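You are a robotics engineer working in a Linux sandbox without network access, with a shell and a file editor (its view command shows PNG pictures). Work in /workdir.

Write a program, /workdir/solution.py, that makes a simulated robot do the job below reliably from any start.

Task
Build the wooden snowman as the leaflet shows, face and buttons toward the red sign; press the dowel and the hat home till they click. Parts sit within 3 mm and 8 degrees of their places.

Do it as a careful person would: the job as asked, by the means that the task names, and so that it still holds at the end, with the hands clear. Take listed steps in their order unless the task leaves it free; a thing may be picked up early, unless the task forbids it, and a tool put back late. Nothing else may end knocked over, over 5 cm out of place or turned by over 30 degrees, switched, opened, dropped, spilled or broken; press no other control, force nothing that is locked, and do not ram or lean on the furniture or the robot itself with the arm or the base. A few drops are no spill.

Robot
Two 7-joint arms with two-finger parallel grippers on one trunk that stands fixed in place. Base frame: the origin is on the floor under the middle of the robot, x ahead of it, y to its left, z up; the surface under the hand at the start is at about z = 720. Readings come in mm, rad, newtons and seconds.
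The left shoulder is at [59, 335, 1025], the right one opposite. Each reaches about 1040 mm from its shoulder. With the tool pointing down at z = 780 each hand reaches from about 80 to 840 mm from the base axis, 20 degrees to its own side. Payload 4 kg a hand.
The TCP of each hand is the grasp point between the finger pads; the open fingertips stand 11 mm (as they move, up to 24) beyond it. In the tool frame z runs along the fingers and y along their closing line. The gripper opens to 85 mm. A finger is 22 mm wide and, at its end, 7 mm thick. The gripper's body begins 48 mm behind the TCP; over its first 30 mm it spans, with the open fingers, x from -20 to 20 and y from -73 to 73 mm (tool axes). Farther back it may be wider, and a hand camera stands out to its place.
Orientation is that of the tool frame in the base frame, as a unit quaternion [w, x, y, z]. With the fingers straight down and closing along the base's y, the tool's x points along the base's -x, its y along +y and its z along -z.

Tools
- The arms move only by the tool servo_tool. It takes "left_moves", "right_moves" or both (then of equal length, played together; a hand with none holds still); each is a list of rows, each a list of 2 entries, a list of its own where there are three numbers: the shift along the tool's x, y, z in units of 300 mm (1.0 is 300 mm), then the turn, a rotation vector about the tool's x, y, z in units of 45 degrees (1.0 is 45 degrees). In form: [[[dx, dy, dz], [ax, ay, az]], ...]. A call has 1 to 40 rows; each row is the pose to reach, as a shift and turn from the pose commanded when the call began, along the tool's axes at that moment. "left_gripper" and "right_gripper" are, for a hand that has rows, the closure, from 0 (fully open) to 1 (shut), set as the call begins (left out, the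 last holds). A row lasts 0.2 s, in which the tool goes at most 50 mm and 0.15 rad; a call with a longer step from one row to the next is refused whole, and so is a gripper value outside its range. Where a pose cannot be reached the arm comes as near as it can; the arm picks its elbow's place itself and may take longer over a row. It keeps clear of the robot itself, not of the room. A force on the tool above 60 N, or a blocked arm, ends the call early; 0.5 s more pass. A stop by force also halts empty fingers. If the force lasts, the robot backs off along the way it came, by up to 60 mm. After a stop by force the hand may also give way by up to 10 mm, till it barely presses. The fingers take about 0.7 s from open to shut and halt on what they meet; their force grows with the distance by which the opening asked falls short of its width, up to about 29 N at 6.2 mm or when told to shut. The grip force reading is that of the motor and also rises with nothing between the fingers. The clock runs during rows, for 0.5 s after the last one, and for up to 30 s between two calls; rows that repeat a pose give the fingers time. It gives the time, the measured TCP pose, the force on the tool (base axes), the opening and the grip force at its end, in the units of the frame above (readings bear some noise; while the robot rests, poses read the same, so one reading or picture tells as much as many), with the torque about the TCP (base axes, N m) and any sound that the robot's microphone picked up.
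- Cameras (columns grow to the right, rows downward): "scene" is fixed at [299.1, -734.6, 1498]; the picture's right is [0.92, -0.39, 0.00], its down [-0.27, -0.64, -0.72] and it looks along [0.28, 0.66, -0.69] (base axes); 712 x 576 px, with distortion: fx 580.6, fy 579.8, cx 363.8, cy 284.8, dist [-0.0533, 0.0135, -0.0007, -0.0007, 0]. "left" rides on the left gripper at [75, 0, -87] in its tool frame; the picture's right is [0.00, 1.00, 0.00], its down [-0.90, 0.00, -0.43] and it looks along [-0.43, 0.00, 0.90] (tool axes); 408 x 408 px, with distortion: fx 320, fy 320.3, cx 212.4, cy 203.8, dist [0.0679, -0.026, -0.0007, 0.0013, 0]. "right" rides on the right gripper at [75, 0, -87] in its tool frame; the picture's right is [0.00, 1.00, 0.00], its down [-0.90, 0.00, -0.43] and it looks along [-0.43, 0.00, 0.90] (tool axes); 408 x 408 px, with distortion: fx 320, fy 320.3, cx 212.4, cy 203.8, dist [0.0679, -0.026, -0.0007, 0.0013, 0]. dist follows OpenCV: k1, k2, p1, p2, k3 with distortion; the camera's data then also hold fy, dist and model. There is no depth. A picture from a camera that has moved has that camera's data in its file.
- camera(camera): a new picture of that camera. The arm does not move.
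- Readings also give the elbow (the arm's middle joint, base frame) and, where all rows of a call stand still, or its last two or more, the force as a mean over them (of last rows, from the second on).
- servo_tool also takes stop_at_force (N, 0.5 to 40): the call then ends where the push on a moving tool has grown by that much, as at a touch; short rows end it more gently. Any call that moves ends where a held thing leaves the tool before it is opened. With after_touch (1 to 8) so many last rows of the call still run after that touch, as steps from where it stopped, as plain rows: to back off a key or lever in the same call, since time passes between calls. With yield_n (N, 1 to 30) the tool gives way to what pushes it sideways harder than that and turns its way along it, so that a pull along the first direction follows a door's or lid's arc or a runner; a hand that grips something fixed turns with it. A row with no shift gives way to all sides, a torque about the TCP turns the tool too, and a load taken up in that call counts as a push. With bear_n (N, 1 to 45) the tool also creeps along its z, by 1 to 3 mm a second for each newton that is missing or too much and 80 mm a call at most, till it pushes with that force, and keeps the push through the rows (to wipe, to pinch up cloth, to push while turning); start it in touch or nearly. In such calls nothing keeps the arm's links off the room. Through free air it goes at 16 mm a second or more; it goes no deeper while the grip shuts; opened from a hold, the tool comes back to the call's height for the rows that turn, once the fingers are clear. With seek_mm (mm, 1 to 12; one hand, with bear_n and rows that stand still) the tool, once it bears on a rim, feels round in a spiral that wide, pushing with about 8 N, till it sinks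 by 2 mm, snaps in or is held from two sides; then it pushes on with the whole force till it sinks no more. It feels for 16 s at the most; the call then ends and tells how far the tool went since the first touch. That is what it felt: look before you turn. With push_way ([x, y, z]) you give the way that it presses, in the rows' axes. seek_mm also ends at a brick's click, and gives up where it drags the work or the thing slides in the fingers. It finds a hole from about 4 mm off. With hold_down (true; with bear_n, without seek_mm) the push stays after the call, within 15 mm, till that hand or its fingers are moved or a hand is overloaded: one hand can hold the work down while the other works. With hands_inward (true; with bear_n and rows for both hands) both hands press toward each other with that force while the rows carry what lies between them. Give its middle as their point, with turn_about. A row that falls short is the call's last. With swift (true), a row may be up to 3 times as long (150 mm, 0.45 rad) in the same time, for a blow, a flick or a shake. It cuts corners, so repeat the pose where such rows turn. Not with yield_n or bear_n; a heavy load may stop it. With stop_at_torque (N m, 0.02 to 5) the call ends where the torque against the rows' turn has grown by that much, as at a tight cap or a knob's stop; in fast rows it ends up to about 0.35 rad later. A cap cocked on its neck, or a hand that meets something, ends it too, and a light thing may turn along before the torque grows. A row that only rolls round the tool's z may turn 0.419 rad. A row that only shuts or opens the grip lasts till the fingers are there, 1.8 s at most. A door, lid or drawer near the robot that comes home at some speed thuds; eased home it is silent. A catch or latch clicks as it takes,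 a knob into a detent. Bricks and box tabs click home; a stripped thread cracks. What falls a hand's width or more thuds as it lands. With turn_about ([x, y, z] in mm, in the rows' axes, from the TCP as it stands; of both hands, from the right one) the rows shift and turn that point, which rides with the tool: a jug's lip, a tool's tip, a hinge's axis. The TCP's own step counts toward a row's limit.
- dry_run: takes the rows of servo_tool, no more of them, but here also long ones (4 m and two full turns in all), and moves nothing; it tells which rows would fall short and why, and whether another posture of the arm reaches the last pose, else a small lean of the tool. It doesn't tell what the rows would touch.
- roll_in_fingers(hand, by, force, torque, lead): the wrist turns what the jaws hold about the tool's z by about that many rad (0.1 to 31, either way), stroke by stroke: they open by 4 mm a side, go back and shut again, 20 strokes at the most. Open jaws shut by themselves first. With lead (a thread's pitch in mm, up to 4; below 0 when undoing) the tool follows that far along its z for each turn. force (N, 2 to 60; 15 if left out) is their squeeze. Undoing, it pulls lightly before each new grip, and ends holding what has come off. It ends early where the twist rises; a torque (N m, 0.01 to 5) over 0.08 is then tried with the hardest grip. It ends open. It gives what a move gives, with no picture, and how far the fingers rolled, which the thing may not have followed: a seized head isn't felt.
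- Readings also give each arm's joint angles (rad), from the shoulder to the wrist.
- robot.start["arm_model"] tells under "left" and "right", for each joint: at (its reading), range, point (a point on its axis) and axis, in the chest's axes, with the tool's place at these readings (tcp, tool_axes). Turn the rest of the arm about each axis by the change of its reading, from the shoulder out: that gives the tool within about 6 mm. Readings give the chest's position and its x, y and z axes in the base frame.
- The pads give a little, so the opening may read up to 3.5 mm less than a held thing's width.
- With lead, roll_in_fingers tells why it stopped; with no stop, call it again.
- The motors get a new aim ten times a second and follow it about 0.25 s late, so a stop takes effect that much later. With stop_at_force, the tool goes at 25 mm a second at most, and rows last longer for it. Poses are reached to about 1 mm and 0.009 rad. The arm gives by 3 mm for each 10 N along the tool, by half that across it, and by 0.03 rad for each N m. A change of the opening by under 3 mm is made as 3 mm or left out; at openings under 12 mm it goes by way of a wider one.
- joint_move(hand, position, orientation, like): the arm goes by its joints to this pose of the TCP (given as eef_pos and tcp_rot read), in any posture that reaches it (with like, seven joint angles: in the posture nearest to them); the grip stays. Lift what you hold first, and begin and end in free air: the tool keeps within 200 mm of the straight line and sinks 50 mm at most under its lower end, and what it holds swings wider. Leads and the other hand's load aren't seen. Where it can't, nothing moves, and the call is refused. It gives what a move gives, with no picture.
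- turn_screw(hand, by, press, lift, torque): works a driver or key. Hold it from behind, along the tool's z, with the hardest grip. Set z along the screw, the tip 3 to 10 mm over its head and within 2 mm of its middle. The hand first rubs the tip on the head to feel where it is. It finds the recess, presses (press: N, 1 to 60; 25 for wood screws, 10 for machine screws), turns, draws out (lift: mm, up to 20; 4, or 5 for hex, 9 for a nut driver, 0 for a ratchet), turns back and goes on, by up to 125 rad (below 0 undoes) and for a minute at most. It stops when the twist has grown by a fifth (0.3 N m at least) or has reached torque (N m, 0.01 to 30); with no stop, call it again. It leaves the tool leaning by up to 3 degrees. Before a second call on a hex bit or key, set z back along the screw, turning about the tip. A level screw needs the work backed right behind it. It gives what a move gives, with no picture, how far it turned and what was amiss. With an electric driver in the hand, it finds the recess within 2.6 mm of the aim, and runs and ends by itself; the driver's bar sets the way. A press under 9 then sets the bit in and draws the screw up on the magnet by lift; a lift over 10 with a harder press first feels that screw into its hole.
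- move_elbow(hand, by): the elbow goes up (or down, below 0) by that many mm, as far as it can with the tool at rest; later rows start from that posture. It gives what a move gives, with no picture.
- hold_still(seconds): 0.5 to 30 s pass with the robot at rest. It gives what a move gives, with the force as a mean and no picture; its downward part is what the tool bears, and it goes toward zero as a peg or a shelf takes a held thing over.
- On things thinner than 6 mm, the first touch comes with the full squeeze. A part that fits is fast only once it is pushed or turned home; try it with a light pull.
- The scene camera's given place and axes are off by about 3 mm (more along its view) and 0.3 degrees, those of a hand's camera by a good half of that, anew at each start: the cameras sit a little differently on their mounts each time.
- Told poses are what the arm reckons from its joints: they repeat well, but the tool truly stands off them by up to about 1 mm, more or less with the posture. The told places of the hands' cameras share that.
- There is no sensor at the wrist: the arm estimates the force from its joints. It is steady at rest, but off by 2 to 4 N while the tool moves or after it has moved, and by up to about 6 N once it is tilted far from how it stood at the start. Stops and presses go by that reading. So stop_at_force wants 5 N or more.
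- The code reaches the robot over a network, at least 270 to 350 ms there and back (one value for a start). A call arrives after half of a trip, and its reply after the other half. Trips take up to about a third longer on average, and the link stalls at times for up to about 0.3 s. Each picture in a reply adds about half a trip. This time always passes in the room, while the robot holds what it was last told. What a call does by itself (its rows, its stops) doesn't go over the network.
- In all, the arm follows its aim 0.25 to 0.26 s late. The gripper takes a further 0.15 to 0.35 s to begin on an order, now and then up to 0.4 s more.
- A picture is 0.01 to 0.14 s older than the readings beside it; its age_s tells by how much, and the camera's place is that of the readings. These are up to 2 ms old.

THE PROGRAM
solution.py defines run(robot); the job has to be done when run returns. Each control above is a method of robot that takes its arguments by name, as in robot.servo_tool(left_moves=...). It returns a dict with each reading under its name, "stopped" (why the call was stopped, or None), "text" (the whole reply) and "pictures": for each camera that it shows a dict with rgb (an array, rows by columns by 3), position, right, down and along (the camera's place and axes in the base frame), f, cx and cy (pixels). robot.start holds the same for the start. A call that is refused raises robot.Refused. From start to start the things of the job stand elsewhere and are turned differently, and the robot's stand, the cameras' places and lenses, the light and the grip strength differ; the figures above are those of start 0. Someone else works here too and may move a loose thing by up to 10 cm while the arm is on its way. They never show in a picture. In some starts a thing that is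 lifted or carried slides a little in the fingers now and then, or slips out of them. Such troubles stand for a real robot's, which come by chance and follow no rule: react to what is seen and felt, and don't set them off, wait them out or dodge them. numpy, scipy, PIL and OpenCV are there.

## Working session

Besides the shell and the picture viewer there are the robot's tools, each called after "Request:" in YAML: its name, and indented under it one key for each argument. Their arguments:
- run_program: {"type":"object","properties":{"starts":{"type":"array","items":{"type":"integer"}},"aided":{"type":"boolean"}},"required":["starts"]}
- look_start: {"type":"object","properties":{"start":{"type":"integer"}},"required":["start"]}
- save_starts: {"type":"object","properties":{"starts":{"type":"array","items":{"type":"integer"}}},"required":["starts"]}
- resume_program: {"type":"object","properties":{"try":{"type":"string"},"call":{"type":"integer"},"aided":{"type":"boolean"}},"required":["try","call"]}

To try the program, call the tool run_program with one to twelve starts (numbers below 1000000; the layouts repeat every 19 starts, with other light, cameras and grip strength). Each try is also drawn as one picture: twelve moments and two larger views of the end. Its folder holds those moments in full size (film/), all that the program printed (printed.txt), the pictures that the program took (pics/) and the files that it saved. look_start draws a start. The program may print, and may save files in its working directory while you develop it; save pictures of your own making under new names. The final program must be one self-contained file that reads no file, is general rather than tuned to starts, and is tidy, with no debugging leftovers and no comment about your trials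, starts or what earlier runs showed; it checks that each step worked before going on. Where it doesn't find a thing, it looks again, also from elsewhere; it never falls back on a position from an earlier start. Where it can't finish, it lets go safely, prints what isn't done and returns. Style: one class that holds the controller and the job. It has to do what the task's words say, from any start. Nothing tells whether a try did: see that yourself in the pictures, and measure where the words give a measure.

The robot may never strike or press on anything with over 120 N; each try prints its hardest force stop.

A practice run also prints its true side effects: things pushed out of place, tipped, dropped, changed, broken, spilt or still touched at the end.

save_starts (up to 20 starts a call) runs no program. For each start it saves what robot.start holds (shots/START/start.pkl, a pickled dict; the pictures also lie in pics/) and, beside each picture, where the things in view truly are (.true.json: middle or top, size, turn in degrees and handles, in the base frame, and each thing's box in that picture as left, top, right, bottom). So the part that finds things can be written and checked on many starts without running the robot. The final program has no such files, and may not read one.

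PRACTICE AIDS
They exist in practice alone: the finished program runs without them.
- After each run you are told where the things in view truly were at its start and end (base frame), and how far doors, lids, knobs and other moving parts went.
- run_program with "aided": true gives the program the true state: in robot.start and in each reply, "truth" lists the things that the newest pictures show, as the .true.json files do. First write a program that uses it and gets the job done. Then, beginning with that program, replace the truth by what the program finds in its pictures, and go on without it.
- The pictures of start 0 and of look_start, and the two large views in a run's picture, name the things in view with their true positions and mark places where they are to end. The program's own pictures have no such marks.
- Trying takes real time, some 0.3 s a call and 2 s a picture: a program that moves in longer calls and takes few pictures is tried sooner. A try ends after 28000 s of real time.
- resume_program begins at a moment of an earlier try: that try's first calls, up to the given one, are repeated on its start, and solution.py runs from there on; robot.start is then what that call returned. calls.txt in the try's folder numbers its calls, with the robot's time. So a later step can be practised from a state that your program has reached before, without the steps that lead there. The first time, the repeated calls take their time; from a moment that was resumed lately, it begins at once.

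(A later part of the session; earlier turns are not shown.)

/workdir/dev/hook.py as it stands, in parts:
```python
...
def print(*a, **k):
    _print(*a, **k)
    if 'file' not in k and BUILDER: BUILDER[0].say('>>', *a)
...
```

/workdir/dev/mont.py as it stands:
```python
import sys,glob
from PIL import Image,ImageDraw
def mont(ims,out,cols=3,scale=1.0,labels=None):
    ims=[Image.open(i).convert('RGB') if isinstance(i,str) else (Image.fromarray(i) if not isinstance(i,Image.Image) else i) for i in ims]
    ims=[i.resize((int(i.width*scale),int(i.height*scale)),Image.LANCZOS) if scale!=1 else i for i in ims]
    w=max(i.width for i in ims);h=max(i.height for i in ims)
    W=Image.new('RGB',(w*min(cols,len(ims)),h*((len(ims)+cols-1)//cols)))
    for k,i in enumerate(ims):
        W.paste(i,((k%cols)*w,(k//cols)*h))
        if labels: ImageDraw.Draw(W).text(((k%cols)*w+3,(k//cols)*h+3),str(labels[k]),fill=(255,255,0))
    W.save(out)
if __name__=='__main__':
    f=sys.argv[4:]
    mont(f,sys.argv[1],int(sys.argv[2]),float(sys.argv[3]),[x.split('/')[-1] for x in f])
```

```bash
cd /workdir && cat src/f_look.py; sed -n 38,72p runs/084_start299/calls.txt | cut -c1-220; cat runs/085_start299/trace.txt | cut -c1-200 | tail -20
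```

```text
    # ------------------------------------------------------------ finding the things

    def look(self, target, eyes, distance=160, hands=HANDS, ignore=()):
        """A picture of a point from the best of some (direction, cost) that has a free line of sight."""
        choices = []
        for way, cost in eyes:
            gap = self.gaps(target + np.outer(np.linspace(30, distance, 14), way), ignore).min()
            eye = along(target + way * distance, -way)
            choices += [(eye @ turn(Z * roll) @ turn(X * -8) @ inverse(MOUNT), cost + 15 * max(0, 12 - gap))
                        for roll in range(0, 360, 30) if gap > 0]
        return self.picture(self.nearest_to(target, choices, FULL_OPENING, hands=hands))

    def unhidden(self, view, frame, ignore):
        """A view without the things that stand between its camera and a pose, and without the brim behind the crown."""
        eye = place(view.camera)
        solids = [solid for name, other in self.where.items() if name not in (*ignore, 'stand', 'dowel')
                  and norm(place(other) - eye) < norm(place(frame) - eye) for solid in solids_of(PARTS[name], other)]
        if 'crown' in ignore and 'brim' in self.built:
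            solids += solids_of(PARTS['brim'], self.where['brim'])
        if 'dowel' in self.built and 'dowel' not in ignore:
            above = (inverse(self.where['dowel']) @ frame)[2, 3] + 10
            solids += solids_of(cut(PARTS['dowel'], min(above, 70), 80), self.where['dowel'])
        return covered(view, solids, 3)

    def overview(self, round_number):
        """Pictures of the whole table from above, from other places in each round."""
        x, tilt = ((590, 25.5), (640, 45), (500, 25.5))[round_number % 3]
        views = []
        for hand, y in (('left', 330), ('right', -110), ('right', -370), ('left', 90)):
            goal = viewpoint(np.array([x, y, BOARD]), 450, tool((0, 0, 0), 0, tilt, 180))
            if self.go(hand, goal, None if self.held[hand] else FULL_OPENING):
                views.append(self.picture(hand))
        return views

    def survey(self, round_number, refuted=()):
        """Finds the loose things anew, passing over the snowman, the leaflet and some further solids."""
        views = self.overview(round_number)
        if self.leaflet is None:
            self.leaflet, self.board = leaflet_in(views), board_in(views)
        solids = [solid for name in self.built for solid in solids_of(PARTS[name], self.where[name])]
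        if self.leaflet is not None:
            solids.append(box(self.leaflet @ pose(Z * 100), 1, LEAFLET_HALF + 5, 100))
        self.identify([covered(view, [*solids, *refuted], 2) for view in views])

    def identify(self, views):
        """Gives each loose part the likeliest place that the views show and that no likelier part takes."""
        loose = [name for name in STEPS if name not in self.built]
        if 'stand' not in self.where:
            loose.append('stand')
        for name in loose:
            self.where.pop(name, None)
        for rank, least in ((0, 0.55), (1, 0.5), (0, 0.35), (1, 0.35)):
            found = [(score + 0.15 * (name in TWIGS and self.within_board(place(frame)) > 0), name, frame)
                     for name in loose if name not in self.where for model, frames in restings(name)[rank:rank + 1]
                     for score, frame in sightings(model, frames, views)]
            for score, name, frame in sorted(found, key=lambda entry: -entry[0]):
                taken = any(norm((place(frame) - place(self.where[other]))[:2]) < 18
                            for other in loose if other in self.where)
                if score > least and name not in self.where and not taken:
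                    self.where[name] = frame
        if all(name in loose and name in self.where for name in TWIGS):
            self.where.update(zip(TWIGS, sorted((self.where[name] for name in TWIGS), key=lambda frame: -frame[1, 3])))
        for name in RESTS:
            if name in self.where and name + ' rest' not in self.rests:
                self.note_rest(name)

    def within_board(self, point):
        """How far inside the board's edge a point lies."""
        return 100 if self.board is None else cv2.pointPolygonTest(self.board, (point[0], point[1]), True)

    def note_rest(self, name):
        """Notes what a part rests on as a thing to keep clear of."""
        (radius, half, height), frame = RESTS[name], self.where[name]
        self.rests[name + ' rest'] = shape('blue', radius, half, []), moved(frame, Z * (BOARD + height - frame[2, 3]))

    def stand_in(self, view):
        """The stand's pose in a view, turned as its sign tells; None if it isn't about where it was."""
        stand = self.where['stand']
        view = self.unhidden(view, stand, ('sign',))
        yaws = range(-20, 21, 10) if 'sign' in self.where else range(0, 360, 10)
        sign, share = recognised(PARTS['sign'], [stand @ turn(Z * yaw) @ SIGN_AT for yaw in yaws], [view],
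                                 [2, 2, 0.5, 0, 0, 5], 12)
        stand = along(place(stand), Z, (place(sign) - place(stand)) @ sign[:3, 0] * sign[:3, 0])
        stand, rim_share = recognised(PARTS['stand'], [stand], [covered(view, solids_of(PARTS['sign'], sign), 6)],
                                      [3, 3, 4, 0, 0, 0])
        return stand if share > 0.5 and rim_share > 0.7 else None

    def set_stand(self, stand):
        """Notes the stand's pose, and with it that of everything on it."""
        stand = pose((*place(stand)[:2], BOARD + PARTS['stand'].half), stand[:3, :3])
        change = stand @ inverse(self.where['stand'])
        for name, frame in self.where.items():
            if name in self.built or name in STEPS and self.is_mounted(name, frame):
                self.where[name] = change @ frame
        self.where['stand'], self.where['sign'] = stand, stand @ SIGN_AT

    def find_stand(self):
        """Measures where the stand is now and where its sign faces."""
        for attempt in range(3):
            eyes = [(heading(180 + aside + 100 * attempt, rise), abs(aside) / 3 + abs(rise - 55))
                    for aside in range(-60, 61, 30) for rise in (40, 55, 70)]
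            stand = self.stand_in(self.look(place(self.where['stand']), eyes, 230, ignore=('stand', 'sign', *STEPS)))
            if stand is not None:
                return self.set_stand(stand)
            found = sightings(PARTS['stand'], restings('stand')[0][1], self.overview(attempt))
            if found:
                self.set_stand(pose(place(found[0][1]), self.where['stand'][:3, :3]))
                del self.where['sign']
        raise RuntimeError('cannot see the stand with its sign')

    def calibrate(self, hand):
        """Measures how a camera sits on its hand, from pictures of the stand with the hand rolled four ways."""
        top = place(self.where['stand']) + Z * PARTS['stand'].half
        azimuth = bearing(top - self.arms[hand].points[1])
        views, stands = [], []
        for roll, distance in ((180, 240), (180, 150), (-70 * SIDE[hand], 150), (0, 150)):
            choices = [(viewpoint(top, distance + more, tool(top, azimuth, 25, roll + aside)), more + abs(aside))
                       for more in (0, 40) for aside in (0, -30, 30)]
            if self.go_to_best(hand, choices):
                view = self.picture(hand)
                stand = self.stand_in(view)
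                if stand is not None:
                    views.append(covered(view, solids_of(PARTS['sign'], stand @ SIGN_AT), 6))
                    stands.append(stand)
                    self.set_stand(stand)
        if len(views) < 3 or np.ptp(place(np.array(stands)), axis=0)[:2].max() > 12:
            raise RuntimeError(f'the {hand} camera did not get a steady sight of the stand')
        self.mount[hand], middle = fitted_mount(views, stands)
        self.set_stand(pose(middle, self.where['stand'][:3, :3]))
        self.calibrated.add(hand)

    def model(self, name, frame):
        """The model of as much of a part as shows at this pose."""
        part = PARTS[name]
        if name == 'dowel' and frame[2, 2] > 0.9:
            return STANDING_DOWEL
        if name in PLUGGED and self.is_mounted(name, frame):
            return cut(part, SOCKET_DEPTH - part.half, 99)
        return cut(part, 2 - part.half, part.half - 2) if part.colour == 'white' and name in self.built else part

    def under_head(self, name):
        return name == 'scarf' and 'head' in self.built

    def on_rest(self, name, frame):
        part, height = PARTS[name], frame[2, 3]
        return bool(part.raised) and abs(height - BOARD - part.raised) < 3 and height - underside(part, frame) < 11

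    def inspect(self, name, enough=1.0):
        """Measures a part's pose, from two or more sides where a hand gets there; tells whether it was there.

        A smaller share of its outline than usual may be enough."""
        part, frame = PARTS[name], self.where[name]
        mounted = self.is_mounted(name, frame)
        guesses = [pose(place(frame), way[:3, :3]) for _, ways in restings(name) for way in ways
                   if name != 'dowel' or abs(way[2, 2] - frame[2, 2]) < 0.5]
        if mounted:
            guesses = [frame @ turn(Z * yaw) for yaw in range(0, 360, 5 if name == 'scarf' else 360)]
        rise = 45 if part.colour == 'white' or name in ('dowel', 'crown') else 60
        if mounted:
            rise = 50 if name == 'scarf' else 25
        front = bearing(frame[:3, 0]) + TAILS * (name == 'scarf') if mounted and name in FACING else None
        views, sides, ignore = [], [], [name, name + ' rest'] + ['head'] * self.under_head(name)
        share, enough = 0, min(enough, part.sure)
        while len(views) < 4:
            eyes = [(heading(azimuth, up), abs(up - rise) + (0 if front is None else abs(wrapped(azimuth - front)) / 2))
                    for azimuth in range(0, 360, 30) for up in (rise - 15, rise, rise + 15)
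                    if all(45 < abs(wrapped(azimuth - side)) < (135 if len(sides) == 1 else 181) for side in sides)]
            try:
                view = self.look(place(frame), eyes, 140 + part.half, ignore=ignore)
            except LookupError:
                break
            views.append(self.unhidden(view, frame, (name,)))
            sides.append(bearing(place(view.camera) - place(frame)))
            tilt = 0 if part.colour == 'white' else 6
            frame, share = recognised(self.model(name, frame), guesses, views, [3, 3, 4, tilt, tilt, 8],
                                      70 if name in TWIGS and not mounted else 30)
            lead = math.inf
            if name in TWIGS and share > 0.3:
                frame = forked(frame, views, [0] if mounted else [0, 180])
                frame, share = fit(self.model(name, frame), frame, views, [2, 2, 2, 3, 3, 3], reaches=(6, 4, 2.5, 1.5))
                share *= mounted or agreement(part, frame, views) > 0.5
            elif part.colour == 'white' and share > 0.3:
                ways = ALL_WAYS[:1 if name in self.built else 2 if mounted else None]
                frame, lead = likeliest_turn(part, pose(place(frame), self.where[name][:3, :3]), views, ways)
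                frame, share = fit(self.model(name, frame), frame, views, [1, 1, 1, 2, 2, 4], reaches=(4, 2.5, 1.5))
                front = None if part.round else bearing(frame[:3, 0])
            share -= 0.5 * max(0, 0.3 - agreement(self.model(name, frame), frame, views))
            self.trace(name, frame, share, lead, views)
            if share < 0.3 or len(views) > 1 and (share < enough or lead > 1.0):
                break
        if share < enough:
            return False
        self.where[name] = self.settled(name, banded(frame, views) if name == 'crown' and not mounted else frame)
        self.where.update({plug: self.seat(plug) for plug in PLUGGED if plug in self.built and HOSTS[plug] == name})
        if name == 'dowel':
            self.tell_ends()
        if self.on_rest(name, self.where[name]):
            self.note_rest(name)
        return True

    def tell_ends(self):
        """Takes as the foot of a fallen dowel the end nearer to where it was; the hat clicks only on the other."""
        frame = self.where['dowel']
        if frame[2, 2] < 0.5 and (place(frame) - self.foot)[:2] @ frame[:2, 2] < 0:
            self.where['dowel'] = frame @ turn(X * 180)
        self.foot = place(self.where['dowel'] @ FOOT)

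    def settled(self, name, frame):
        """A measured pose, made level and set on its support where it nearly is."""
        part, frame = PARTS[name], righted(name, frame)
        if self.is_mounted(name, frame) and name not in ('large ball', 'buttoned ball', 'scarf', 'head', 'brim'):
            return frame
        way = frame[:3, 2]
        if name == 'dowel' and way[2] > 0.9:
            return moved(frame, way * (BOARD - underside(part, frame)))
        level = Z * np.sign(way[2]) if abs(way[2]) > 0.7 else unit(way * [1, 1, 0])
        if norm(swing(way, level)) < 5:
            frame = turned(frame, swing(way, level))
        if name in PLUGGED and abs(bearing(frame[2])) < 15:
            frame = along(place(frame), frame[:3, 2], Z)
        gaps = [height - underside(part, frame) for height in (TABLE, BOARD)]
        gaps += [BOARD + part.raised - frame[2, 3]] if part.raised else []
        gaps += [self.seat(name)[2, 3] - frame[2, 3]] if name in STACKED else []
        gap = min(gaps, key=abs)
        return moved(frame, Z * gap) if abs(gap) < (3.5 if name in PLUGGED else 2.5) else frame

    def locate(self, name):
        """Measures where a part is: where it was, or else on the snowman, or else anywhere on the table."""
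        if name in self.where and self.inspect(name):
            return
        self.find_stand()
        self.where[name] = self.seat(name)
        if self.inspect(name):
            return
        refuted = []
        for round_number in range(0 if name in self.built else 4):
            self.survey(round_number, refuted)
            if name in self.where:
                if self.inspect(name, 0.55):
                    return
                refuted += solids_of(PARTS[name], self.where.pop(name))
        raise RuntimeError(f'cannot find the {name}')
38 82.6 s servo_tool
39 84.6 s servo_tool
40 87.6 s servo_tool
41 87.9 s camera
42 90.4 s servo_tool
43 91.6 s servo_tool
44 92.9 s servo_tool
45 94.1 s servo_tool
46 95.3 s servo_tool
47 96.5 s servo_tool
48 97.7 s servo_tool
49 98.9 s servo_tool
50 100.1 s servo_tool
51 101.3 s servo_tool
52 102.7 s servo_tool
53 104.1 s servo_tool
54 105.3 s servo_tool
55 106.5 s servo_tool
56 107.7 s servo_tool
57 109.0 s servo_tool
58 110.2 s servo_tool
59 111.4 s servo_tool
60 112.6 s servo_tool
61 113.8 s servo_tool
62 115.0 s servo_tool
63 116.2 s servo_tool
64 117.4 s servo_tool
65 118.6 s servo_tool
66 120.2 s servo_tool
67 122.0 s servo_tool
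68 124.1 s servo_tool
69 126.1 s servo_tool
70 126.5 s camera
71 132.8 s servo_tool
72 133.1 s camera
[27 61s] === STEP dowel
[29 64s] inspect dowel r 1 [ 715.6 -185.3  803.8] az 0.2 tilt 0.7 share 0.95 lead inf err [ 0.6 -0.3 -0.2] yaw -89.8 truetilt 0
[31 68s] inspect dowel r 2 [ 716.2 -185.3  803.3] az 0.1 tilt 0.4 share 0.97 lead inf err [ 1.2 -0.3 -0.7] yaw -89.9 truetilt 0
[31 68s] PLAN dowel right cost 10 pick az 15 tilt 15 camaz 15 put az -45 tilt 15 camaz -45 [646. -65. 810.] yaw -60 grip [-17.1  -0.   76.4]
[34 74s] take dowel r 1 [ 716.3 -185.6  804. ] az 0.1 tilt 0.4 share 0.98 lead 0.0 err [ 1.3 -0.6  0. ] yaw -89.9 truetilt 0
[41 86s] see_load dowel r 1 [634.4 -76.5 834.5] az -59.7 tilt 0.1 share 0.81 lead 0.0 err [1.4 0.5 0.5] yaw -89.7 truetilt 0
[41 86s] see_host stand r 1 [646.1 -65.4 736. ] az -180.0 tilt 0.0 share 0.99 lead 0.0 err [ 1.1 -0.4  0. ] yaw 0.0 truetilt 0
[50 98s]   pushed dowel foot short 76.0 clicks 0
[65 117s]   pushed dowel short -1.2 clicks 0
[72 126s]   pushed dowel short -8.5 clicks 0
[79 141s] inspect dowel r 1 [646.  -54.8 814.5] az -59.7 tilt 2.6 share 0.99 lead inf err [ 1.  10.2 -0.5] yaw -89.7 truetilt 0
[82 151s] inspect dowel r 2 [646.1 -65.2 815.1] az -59.8 tilt 0.4 share 0.94 lead inf err [ 1.1 -0.2  0.1] yaw -89.8 truetilt 0
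[102 180s]    CALL servo_tool None ['heard: snap']
[102 181s]   pushed dowel short -3.2 clicks 1
[109 198s] inspect dowel r 1 [645.8 -65.2 808.8] az -59.8 tilt 0.5 share 0.93 lead inf err [ 0.8 -0.2 -1.2] yaw -89.8 truetilt 0
[112 207s] inspect dowel r 2 [646.5 -65.6 809.1] az -60.0 tilt 0.4 share 0.95 lead inf err [ 1.5 -0.6 -0.9] yaw -90.0 truetilt 0
[112 207s] === DONE dowel
```

```bash
cd /workdir && grep -n "def push" -A48 src/e_motion.py; grep -n "def note" -A28 src/e_motion.py; grep -n "def restings" -A25 src/b_parts.py
```

```text
159:    def push(self, hand, goal, way, limit, point=np.zeros(3), step=2.5, stay=False):
160-        """Moves along a direction to a pose in short steps, till a click or a force limit in N, and stays or eases off.
161-
162-        A point of the tool is steered along its line against the arm's give. Tells how far short it ends."""
163-        def miss():
164-            return place(goal @ pose(point)) - place(self.tool(hand) @ pose(point))
165-        home, give, left = set(self.home), self.give(hand, way), miss() @ way
166-        soft = give[:3] @ way
167-        free_trim = place(self.aim[hand] @ pose(point)) - place(self.tool(hand) @ pose(point))
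168-        load_trim, lag, blocked, going = np.zeros(3), 0.0, 0.0, True
169-
170-        def aim(short, lag):
171-            at = moved(goal, free_trim + load_trim * lag - way * short)
172-            return nudged(at, give * lag / soft, np.eye(3))
173-        for _ in range(60):
174-            if left < 0.4 or lag > limit * soft or self.home > home or not going:
175-                break
176-            stride = min(step, left + 0.3)
177-            depth, short = left - stride - lag, left - stride * (1 - blocked)
178-            going = self.move(hand, aim(short, short - depth), step=step + 2)
179-            before, left = left, miss() @ way
180-            lag, blocked = left - depth, np.clip(1.3 - 1.6 * (before - left) / stride, 0, 1)
181-            if lag < 3:
182-                free_trim = free_trim + 0.4 * (miss() - way * left)
183-            else:
184-                load_trim = load_trim + 0.4 * (miss() - way * left) / lag
185-        self.slack[hand] = aim(left, 0) if lag > 1.5 and going else self.aim[hand]
186-        if lag > 1.5 and going and not stay:
187-            self.move(hand, self.slack[hand], step=8)
188-        return left
189-
190-    def way_up(self, hand, start, posture, height, is_free):
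191-        """A free way from a pose up to a height, and its postures; None if the arm has none."""
192-        arm = self.arms[hand]
193-        inward = unit((arm.points[1] - place(start)) * [1, 1, 0])
194-        shapes = (height, 0), (height - 50, 120), (0, 120), (0, 220)
195-        for retreat, (knee, back) in itertools.product((0, 60, 140), shapes):
196-            clear = start @ pose(-Z * retreat)
197-            corners = [start, clear, raised(clear, knee), moved(raised(clear, height), inward * back)]
198-            path = [start] + [at for one, other in zip(corners, corners[1:]) if (one != other).any()
199-                              for at in line(one, other, self.pace(hand))]
200-            joints = followed(arm, posture, path)
201-            if joints is not None and is_free(joints):
202-                return path, joints
203-        return None
204-
205-    def routes(self, hand, goal, posture, is_free):
206-        """Ways to a pose, the lowest first; each is a list of legs (by joints or not, poses, postures)."""
207-        arm, start = self.arms[hand], self.aim[hand]
52:    def note(self, reply):
53-        """Takes in a reply with its sounds, and raises if a hand has lost what it held."""
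54-        self.readings.update(reply)
55-        for sound in re.findall('snap|click|pop', ' '.join(re.findall('heard:.*', reply['text']))):
56-            if sound == 'pop':
57-                self.home.discard('crown' if 'crown' in self.home else 'dowel')
58-            else:
59-                self.home.add('crown' if 'dowel' in self.home else 'dowel')
60-        for hand, load in self.held.items():
61-            if load and load.name == 'dowel':
62-                self.foot = place(self.tool(hand) @ load.grip @ FOOT)
63-            if load and self.opening(hand) < 0.5 * load.width:
64-                self.held[hand], self.aim[hand] = None, self.tool(hand)
65-                raise RuntimeError(f'the {load.name} slipped out of the fingers')
66-
67-    def picture(self, hand):
68-        picture = self.robot.camera(camera=hand)['pictures'][hand]
69-        self.gains[hand] = balance(picture['rgb'], self.gains[hand])
70-        return make_view(picture, hand, self.tool(hand), self.mount[hand], self.opening(hand), self.gains[hand])
71-
72-    # ------------------------------------------------------------ room to move
73-
74-    def gaps(self, points, ignore=()):
75-        """How far each point is from the nearest known thing on the table."""
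76-        gap = np.full(points.shape[:-1], 1e3)
77-        things = {**{name: (PARTS[name], frame) for name, frame in self.where.items()}, **self.rests}
78-        for name, (part, frame) in things.items():
79-            if name not in ignore:
80-                gap = np.minimum(gap, distance_from(part, frame, points) + 2 * part.soft)
150:def restings(name):
151-    """The ways in which a part may rest over the origin, the usual one first: (model, poses)."""
152-    part = PARTS[name]
153-    standing = [pose(Z * (BOARD + part.half))]
154-
155-    def lying(height, yaws, slope=0):
156-        return [along(Z * (BOARD + height), heading(yaw, slope), Z) for yaw in yaws]
157-    if name in PLUGGED:
158-        leaning = [frame for slope in (-33, 33) for frame in lying(part.raised, range(0, 360, 10), slope)]
159-        return [(part, lying(height, range(0, 360, 10))) for height in (part.raised, part.radius)] + [(part, leaning)]
160-    return {'dowel': [(STANDING_DOWEL, standing), (part, lying(part.radius, range(0, 180, 4)))],
161-            'scarf': [(part, [standing[0] @ turn(Z * yaw) for yaw in range(0, 360, 15)])],
162-            'brim': [(part, [pose(Z * (BOARD + PARTS['brim'].raised))]), (part, standing)],
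163-            'crown': [(part, standing), (part, lying(part.radius, range(0, 180, 15)))]}.get(name, [(part, standing)])
164-
165-
166-def righted(name, frame):
167-    """Of the poses in which a part looks the same, the one whose z, or for a plugged part whose x, is most up."""
168-    if name == 'nose' or name in ('dowel', 'crown') and abs(frame[2, 2]) < 0.5:
169-        return along(place(frame), frame[:3, 2], Z)
170-    if name in PLUGGED:
171-        return frame if frame[2, 0] > 0 else frame @ turn(Z * 180)
172-    if frame[2, 2] < 0 and (PARTS[name].reversible or name == 'scarf'):
173-        return frame @ turn(heading(TAILS) * 180)
174-    return frame
175-
```

```bash
cd /workdir && cat > solution.py <<'E'
import numpy as np
def run(robot):
    s = robot.start
    print({k: s[k] for k in s if 'right' in k})
    for cam in ('right', 'scene'):
        r = robot.camera(camera=cam)
        for t in r.get('truth', []) if not isinstance(r.get('truth'), dict) else r['truth'].items():
            if 'dowel' in str(t) or 'stand' in str(t) or 'base' in str(t):
                print(cam, str(t)[:300])
E
ls runs/084_start299/pics | head -30 | tr '\n' ' '; python dev/mont.py v/a.png 2 1.5 runs/084_start299/pics/053_right.png runs/085_start299/pics/053_right.png
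```

```text
000_left.json 000_left.png 000_right.json 000_right.png 000_scene.json 000_scene.png 004_left.json 004_left.png 008_right.json 008_right.png 010_right.json 010_right.png 013_left.json 013_left.png 016_left.json 016_left.png 018_left.json 018_left.png 021_left.json 021_left.png 023_left.json 023_left.png 027_right.json 027_right.png 030_right.json 030_right.png 033_right.json 033_right.png 035_right.json 035_right.png 
```

Request:
resume_program:
  try: "084_start299"
  call: 51
  aided: true

```text
start 299: the program ran to its end; ended at 102 s after 2 calls; force stops 0; side effects: snow dowel is still touched; picture: runs/086_start299/film.png
truly, at the start (base frame, mm): large ball middle [666.0, 128.0, 749.0], turned 78.0 degrees; buttoned ball middle [595.0, -299.0, 745.0], turned 8.0 degrees; felt scarf middle [513.0, 346.0, 730.0], turned -103.0 degrees; snowman head middle [637.0, 40.0, 742.0], turned -106.0 degrees; hat brim middle [705.0, -285.0, 737.0], turned -90.0 degrees; carrot nose middle [585.0, 205.0, 742.0], turned 180.0 degrees; twig arm middle [565.0, 297.0, 742.0], turned 90.0 degrees; twig arm middle [575.0, -397.0, 742.0], turned -90.0 degrees; long dowel middle [715.0, -185.0, 804.0], turned 180.0 degrees; hat crown middle [677.0, -346.0, 739.0], turned -74.0 degrees; log stand middle [645.0, -65.0, 743.0], turned -90.0 degrees; snowman project board middle [625.0, -65.0, 738.0], turned -90.0 degrees
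truly, at the end (base frame, mm): large ball middle [666.0, 128.0, 749.0], turned 78.0 degrees; buttoned ball middle [595.0, -299.0, 745.0], turned 8.0 degrees; felt scarf middle [513.0, 346.0, 730.0], turned -103.0 degrees; snowman head middle [637.0, 40.0, 742.0], turned -106.0 degrees; hat brim middle [705.0, -285.0, 737.0], turned -90.0 degrees; carrot nose middle [585.0, 205.0, 742.0], turned 180.0 degrees; twig arm middle [565.0, 297.0, 742.0], turned 90.0 degrees; twig arm middle [575.0, -397.0, 742.0], turned -90.0 degrees; long dowel middle [668.0, -70.0, 821.0], turned 119.0 degrees; hat crown middle [677.0, -346.0, 739.0], turned -74.0 degrees; log stand middle [645.0, -65.0, 743.0], turned -90.0 degrees; snowman project board middle [625.0, -65.0, 738.0], turned -90.0 degrees; snowman leaflet middle [917.0, -10.0, 853.0], turned -97.0 degrees
{'right_eef_pos': [648.4, -46.9, 894.1], 'right_tcp_rot': [0.126, 0.879, -0.363, 0.281], 'right_ft_force': [0.4, 2.6, -1.8], 'right_ft_torque': [-0.49, 0.03, -0.24], 'right_gripper_width': 10.0, 'right_finger_force': 68.7, 'right_joint angles': [0.81, 0.929, 0.183, 1.08, 0.525, 1.157, -1.705], 'right_elbow': [296.9, -89.0, 1276.0], "right joints allow a turn about the tool's z of": [2.094, -5.061]}
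right {'name': 'long dowel', 'centre': [668.0, -70.0, 821.0], 'size': [10.0, 10.0, 156.0], 'yaw': 119.0, 'tilt': 21, 'foot_top_z': [746.0, 896.0]}
right {'name': 'log stand', 'centre': [645.0, -65.0, 743.0], 'size': [104.0, 104.0, 34.0], 'yaw': -90.0, 'tilt': 0, 'foot_top_z': [726.0, 760.0]}
scene {'name': 'long dowel', 'centre': [668.0, -70.0, 821.0], 'size': [10.0, 10.0, 156.0], 'yaw': 119.0, 'tilt': 21, 'foot_top_z': [746.0, 896.0]}
scene {'name': 'log stand', 'centre': [645.0, -65.0, 743.0], 'size': [104.0, 104.0, 34.0], 'yaw': -90.0, 'tilt': 0, 'foot_top_z': [726.0, 760.0]}
```

View /workdir/v/a.png

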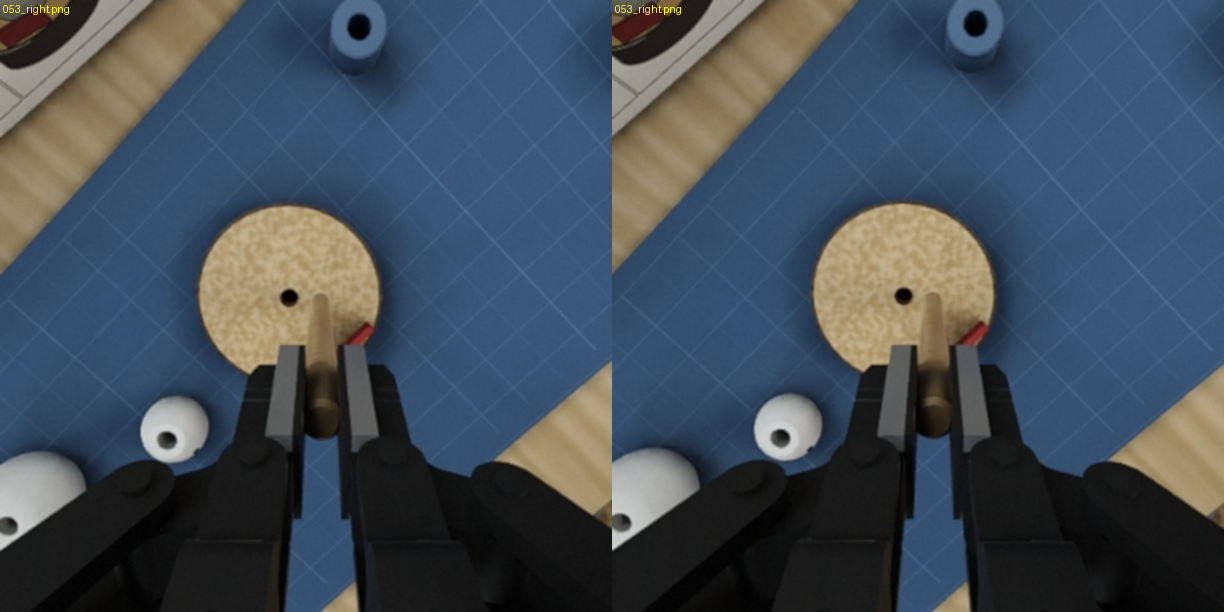

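Request:
resume_program:
  try: "084_start299"
  call: 46
  aided: true

```text
start 299: the program ran to its end; ended at 96 s after 2 calls; force stops 0; side effects: snow dowel is still touched; picture: runs/087_start299/film.png
truly, at the start (base frame, mm): large ball middle [666.0, 128.0, 749.0], turned 78.0 degrees; buttoned ball middle [595.0, -299.0, 745.0], turned 8.0 degrees; felt scarf middle [513.0, 346.0, 730.0], turned -103.0 degrees; snowman head middle [637.0, 40.0, 742.0], turned -106.0 degrees; hat brim middle [705.0, -285.0, 737.0], turned -90.0 degrees; carrot nose middle [585.0, 205.0, 742.0], turned 180.0 degrees; twig arm middle [565.0, 297.0, 742.0], turned 90.0 degrees; twig arm middle [575.0, -397.0, 742.0], turned -90.0 degrees; long dowel middle [715.0, -185.0, 804.0], turned 180.0 degrees; hat crown middle [677.0, -346.0, 739.0], turned -74.0 degrees; log stand middle [645.0, -65.0, 743.0], turned -90.0 degrees; snowman project board middle [625.0, -65.0, 738.0], turned -90.0 degrees
truly, at the end (base frame, mm): large ball middle [666.0, 128.0, 749.0], turned 78.0 degrees; buttoned ball middle [595.0, -299.0, 745.0], turned 8.0 degrees; felt scarf middle [513.0, 346.0, 730.0], turned -103.0 degrees; snowman head middle [637.0, 40.0, 742.0], turned -106.0 degrees; hat brim middle [705.0, -285.0, 737.0], turned -90.0 degrees; carrot nose middle [585.0, 205.0, 742.0], turned 180.0 degrees; twig arm middle [565.0, 297.0, 742.0], turned 90.0 degrees; twig arm middle [575.0, -397.0, 742.0], turned -90.0 degrees; long dowel middle [668.0, -69.0, 834.0], turned 119.0 degrees; hat crown middle [677.0, -346.0, 739.0], turned -74.0 degrees; log stand middle [645.0, -65.0, 743.0], turned -90.0 degrees; snowman project board middle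 [625.0, -65.0, 738.0], turned -90.0 degrees; snowman leaflet middle [917.0, -10.0, 853.0], turned -97.0 degrees
{'right_eef_pos': [648.7, -47.2, 907.0], 'right_tcp_rot': [0.126, 0.879, -0.363, 0.281], 'right_ft_force': [-0.7, 1.8, -1.1], 'right_ft_torque': [-0.28, -0.1, -0.11], 'right_gripper_width': 10.0, 'right_finger_force': 68.7, 'right_joint angles': [0.806, 0.915, 0.18, 1.066, 0.525, 1.18, -1.689], 'right_elbow': [294.9, -93.0, 1281.0], "right joints allow a turn about the tool's z of": [2.094, -5.061]}
right {'name': 'long dowel', 'centre': [668.0, -69.0, 834.0], 'size': [10.0, 10.0, 156.0], 'yaw': 119.0, 'tilt': 21, 'foot_top_z': [759.0, 909.0]}
right {'name': 'log stand', 'centre': [645.0, -65.0, 743.0], 'size': [104.0, 104.0, 34.0], 'yaw': -90.0, 'tilt': 0, 'foot_top_z': [726.0, 760.0]}
scene {'name': 'long dowel', 'centre': [668.0, -69.0, 834.0], 'size': [10.0, 10.0, 156.0], 'yaw': 119.0, 'tilt': 21, 'foot_top_z': [759.0, 909.0]}
scene {'name': 'log stand', 'centre': [645.0, -65.0, 743.0], 'size': [104.0, 104.0, 34.0], 'yaw': -90.0, 'tilt': 0, 'foot_top_z': [726.0, 760.0]}
```

```bash
cd /workdir; cat dev/lib.py; cat dev/x8b.py; ls runs/086_start299/pics runs/087_start299/pics; python dev/mont.py v/a.png 2 1.5 $(ls runs/087_start299/pics/*right.png | tail -1) $(ls runs/086_start299/pics/*right.png | tail -1)
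```

```text
import pickle,glob,sys,time,json
for _f in sorted(glob.glob('/workdir/src/[a-d]_*.py')): exec(compile(open(_f).read(),_f,'exec'))
sys.path.insert(0,'/workdir/dev')
from mont import mont
np.set_printoptions(suppress=True,linewidth=200,precision=2)
def campose(p): return pose(p['position'],Rotation.from_matrix(np.column_stack([p['right'],p['down'],p['along']])).as_matrix())
def tl(r,h): return campose(r['pictures'][h])@inverse(MOUNT) if h+'_eef_pos' not in r else pose(r[h+'_eef_pos'],Rotation.from_quat(r[h+'_tcp_rot'],scalar_first=True).as_matrix())
def oldviews(run):
    return {t:make_view(r['pictures'][c],c,tl(r,c),MOUNT,r.get(c+'_gripper_width',85),np.ones(3)) for t,c,r in pickle.load(open(glob.glob(f'/workdir/runs/{run}*')[0]+'/log.pkl','rb')) if c!='scene'}
def overlay(view,items,size=380,zoom=None,showfree=False):
    """items: (part,frame)"""
    P=[project(view,carried(T,outline(p,T,view)[0])) for p,T in items]
    A=np.concatenate(P); H,W=view.free.shape; A=A[(A>0).all(1)&(A<W).all(1)]
    if not len(A): A=np.array([[0,0],[W,H]])
    c=(A.min(0)+A.max(0))/2; z=zoom or size/(np.ptp(A,axis=0).max()+24)
    M=np.array([[z,0,size/2-z*c[0]],[0,z,size/2-z*c[1]]])
    src=view.image*(1 if not showfree else (0.6+0.4*view.free[...,None]))
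    im=cv2.warpAffine(np.clip(src,0,255).astype(np.uint8),M,(size,size),flags=cv2.INTER_CUBIC)
    for p in P:
        for u in p@M[:,:2].T+M[:,2]: cv2.circle(im,tuple(int(x) for x in (u*16).round()),14,(0,255,0),-1,cv2.LINE_AA,4)
    return im
def rundir(run):
    run=str(run)
    if '/' in run: return run
    r,_,st=run.partition(':')
    if r=='-': r=sorted(glob.glob('/workdir/runs/*'))[-1].split('/')[-1][:3]
    return sorted(glob.glob(f'/workdir/runs/{int(r):03d}_start{st or "*"}'))[0]
def load(run): return pickle.load(open(rundir(run)+'/log.pkl','rb'))
def mkview(e,mount=None):
    g=balance(e['pic']['rgb'],e['gains'])
    return make_view(e['pic'],e['hand'],e['tool'],e['mount'] if mount is None else mount,e['opening'],g)
def u8(a): return np.clip(a,0,255).astype(np.uint8)
NAMES={'large ball':'large ball','buttoned ball':'buttoned ball','felt scarf':'scarf','snowman head':'head','hat brim':'brim','carrot nose':'nose','long dowel':'dowel','hat crown':'crown','log stand':'stand'}
def truth_poses(truth):
    out={}
    for t in truth:
        c=np.array(t['centre'],float); n=NAMES.get(t['name'])
        if t['name']=='twig arm': n='left twig' if t['yaw']>0 else 'right twig'
        if n is None: continue
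        T=pose(c)@turn(Z*(t['yaw']-90))
        if t['tilt']>170: T=T@turn(X*180)
        if n in('nose','left twig','right twig'): T=along(c,heading(t['yaw']),Z)
        if n=='stand': T[2,3]-=7; out['sign']=T@SIGN_AT
        if n=='brim': T[2,3]+=.5
        if n=='scarf': T=T@pose((4.5,2.5,0))
        out[n]=T
    return out
RUNS=['8:0']+[f'9:{k}' for k in (2,3,5,7,8,9,11,12,15,16,17)]
def alltruth(L):
    o={}
    for e in L: o={**truth_poses(e['truth']),**o}
    return o
def builder(run, step='end'):
    exec(''.join(open(f).read() for f in sorted(glob.glob('/workdir/src/[e-y]_*.py'))), globals())
    n,blob=pickle.load(open(rundir(run)+'/states.pkl','rb'))[step]
    b=SnowmanBuilder.__new__(SnowmanBuilder); vars(b).update(pickle.loads(blob)); [vars(p).setdefault("wide_from",-p.half) for p,_ in b.rests.values()]; b.trace=lambda *a,**k:None; b.built=set(b.built); vars(b).setdefault('tried',[]); vars(b).setdefault('presses',collections.Counter()); vars(b).setdefault('foot',np.zeros(3)); vars(b).setdefault('home',vars(b).get('snapped'))
    return b
def at_call(run, n, step='end'):
    """an offline builder as it stood after call n (things as at the last picture before it)"""
    b=builder(run, step)
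    for k,name,kw,aim,fn,r in pickle.load(open(rundir(run)+'/calls.pkl','rb')):
        if k<=n: b.readings.update(r)
    e=[e for e in load(run) if e['n']<=n][-1]
    b.where=dict(e['where']); b.built=set(e['built']); b.held={h:l and Record(**l) for h,l in e['held'].items()}
    b.aim={h:b.tool(h) for h in HANDS}
    b.trace_push=b.trace_plan=b.trace
    return b
def fake(b, verbose=True):
    """lets an offline builder move by the model's kinematics"""
    def put(hand, T, j):
        b.aim[hand]=T; b.readings[hand+'_eef_pos']=place(T); b.readings[hand+'_tcp_rot']=np.roll(Rotation.from_matrix(T[:3,:3]).as_quat(),1); b.readings[hand+'_joint angles']=j
    def servo(hand, path, opening=None, **k):
        j=followed(b.arms[hand], b.joints(hand), path)
        if verbose: print('   servo',hand,len(path),opening,place(path[-1]).round(), 'FAIL' if j is None else f'clear {b.clearance(hand,j,opening).min():.1f}')
        if j is None: return False
        put(hand,path[-1],j[-1])
        if opening is not None: b.readings[hand+'_gripper_width']=opening
        return True
    def swing(hand,goal,posture):
        if verbose: print('   swing',hand,place(goal).round())
        put(hand,goal,posture); return True
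    b.servo=servo; b.swing_over=swing; b.prodded=getattr(b,'prodded',set()); b.trace_push=b.trace_plan=b.trace
    return b
def picview(run, tag, b, opening=85):
    """a view from a saved picture of a final run, with the mounts and gains of builder b"""
    from PIL import Image
    f=glob.glob(rundir(run)+f'/pics/{int(tag):03d}_*.png')[0]; hand=f.split('_')[-1][:-4]
    p=json.load(open(f[:-3]+'json')); p=p.get('camera',p); p['rgb']=np.array(Image.open(f).convert('RGB')); p.setdefault('f',p.get('fx'))
    return make_view(p,hand,campose(p)@inverse(MOUNT),b.mount[hand],opening,balance(p['rgb'],b.gains[hand]))
def recal(run, b, tags, stand):
    """sets builder b's mounts from a final run's calibration pictures"""
    b.mount={h:MOUNT for h in HANDS}; b.built=set(); b.where={'stand':stand}
    for h,ts in tags.items():
        b.gains[h]=None
        views,stands=[],[]
        for t in ts:
            v=picview(run,t,b); s=b.stand_in(v)
            if s is not None: views.append(covered(v,solids_of(PARTS['sign'],s@SIGN_AT),6)); stands.append(s); b.set_stand(s)
        b.mount[h],mid=fitted_mount(views,stands); b.set_stand(pose(mid,b.where['stand'][:3,:3]))
        b.gains[h]=balance(v.image/ (v.image.mean()*0+1),None) if False else None
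TRIES = 3
def run(robot):
    b = make(robot)
    try:
        b.prepare(); b.do_step('dowel')
    finally:
        b.dump()
runs/086_start299/pics:
067_right.json
067_right.png
069_scene.json
069_scene.png

runs/087_start299/pics:
061_right.json
061_right.png
063_scene.json
063_scene.png
```

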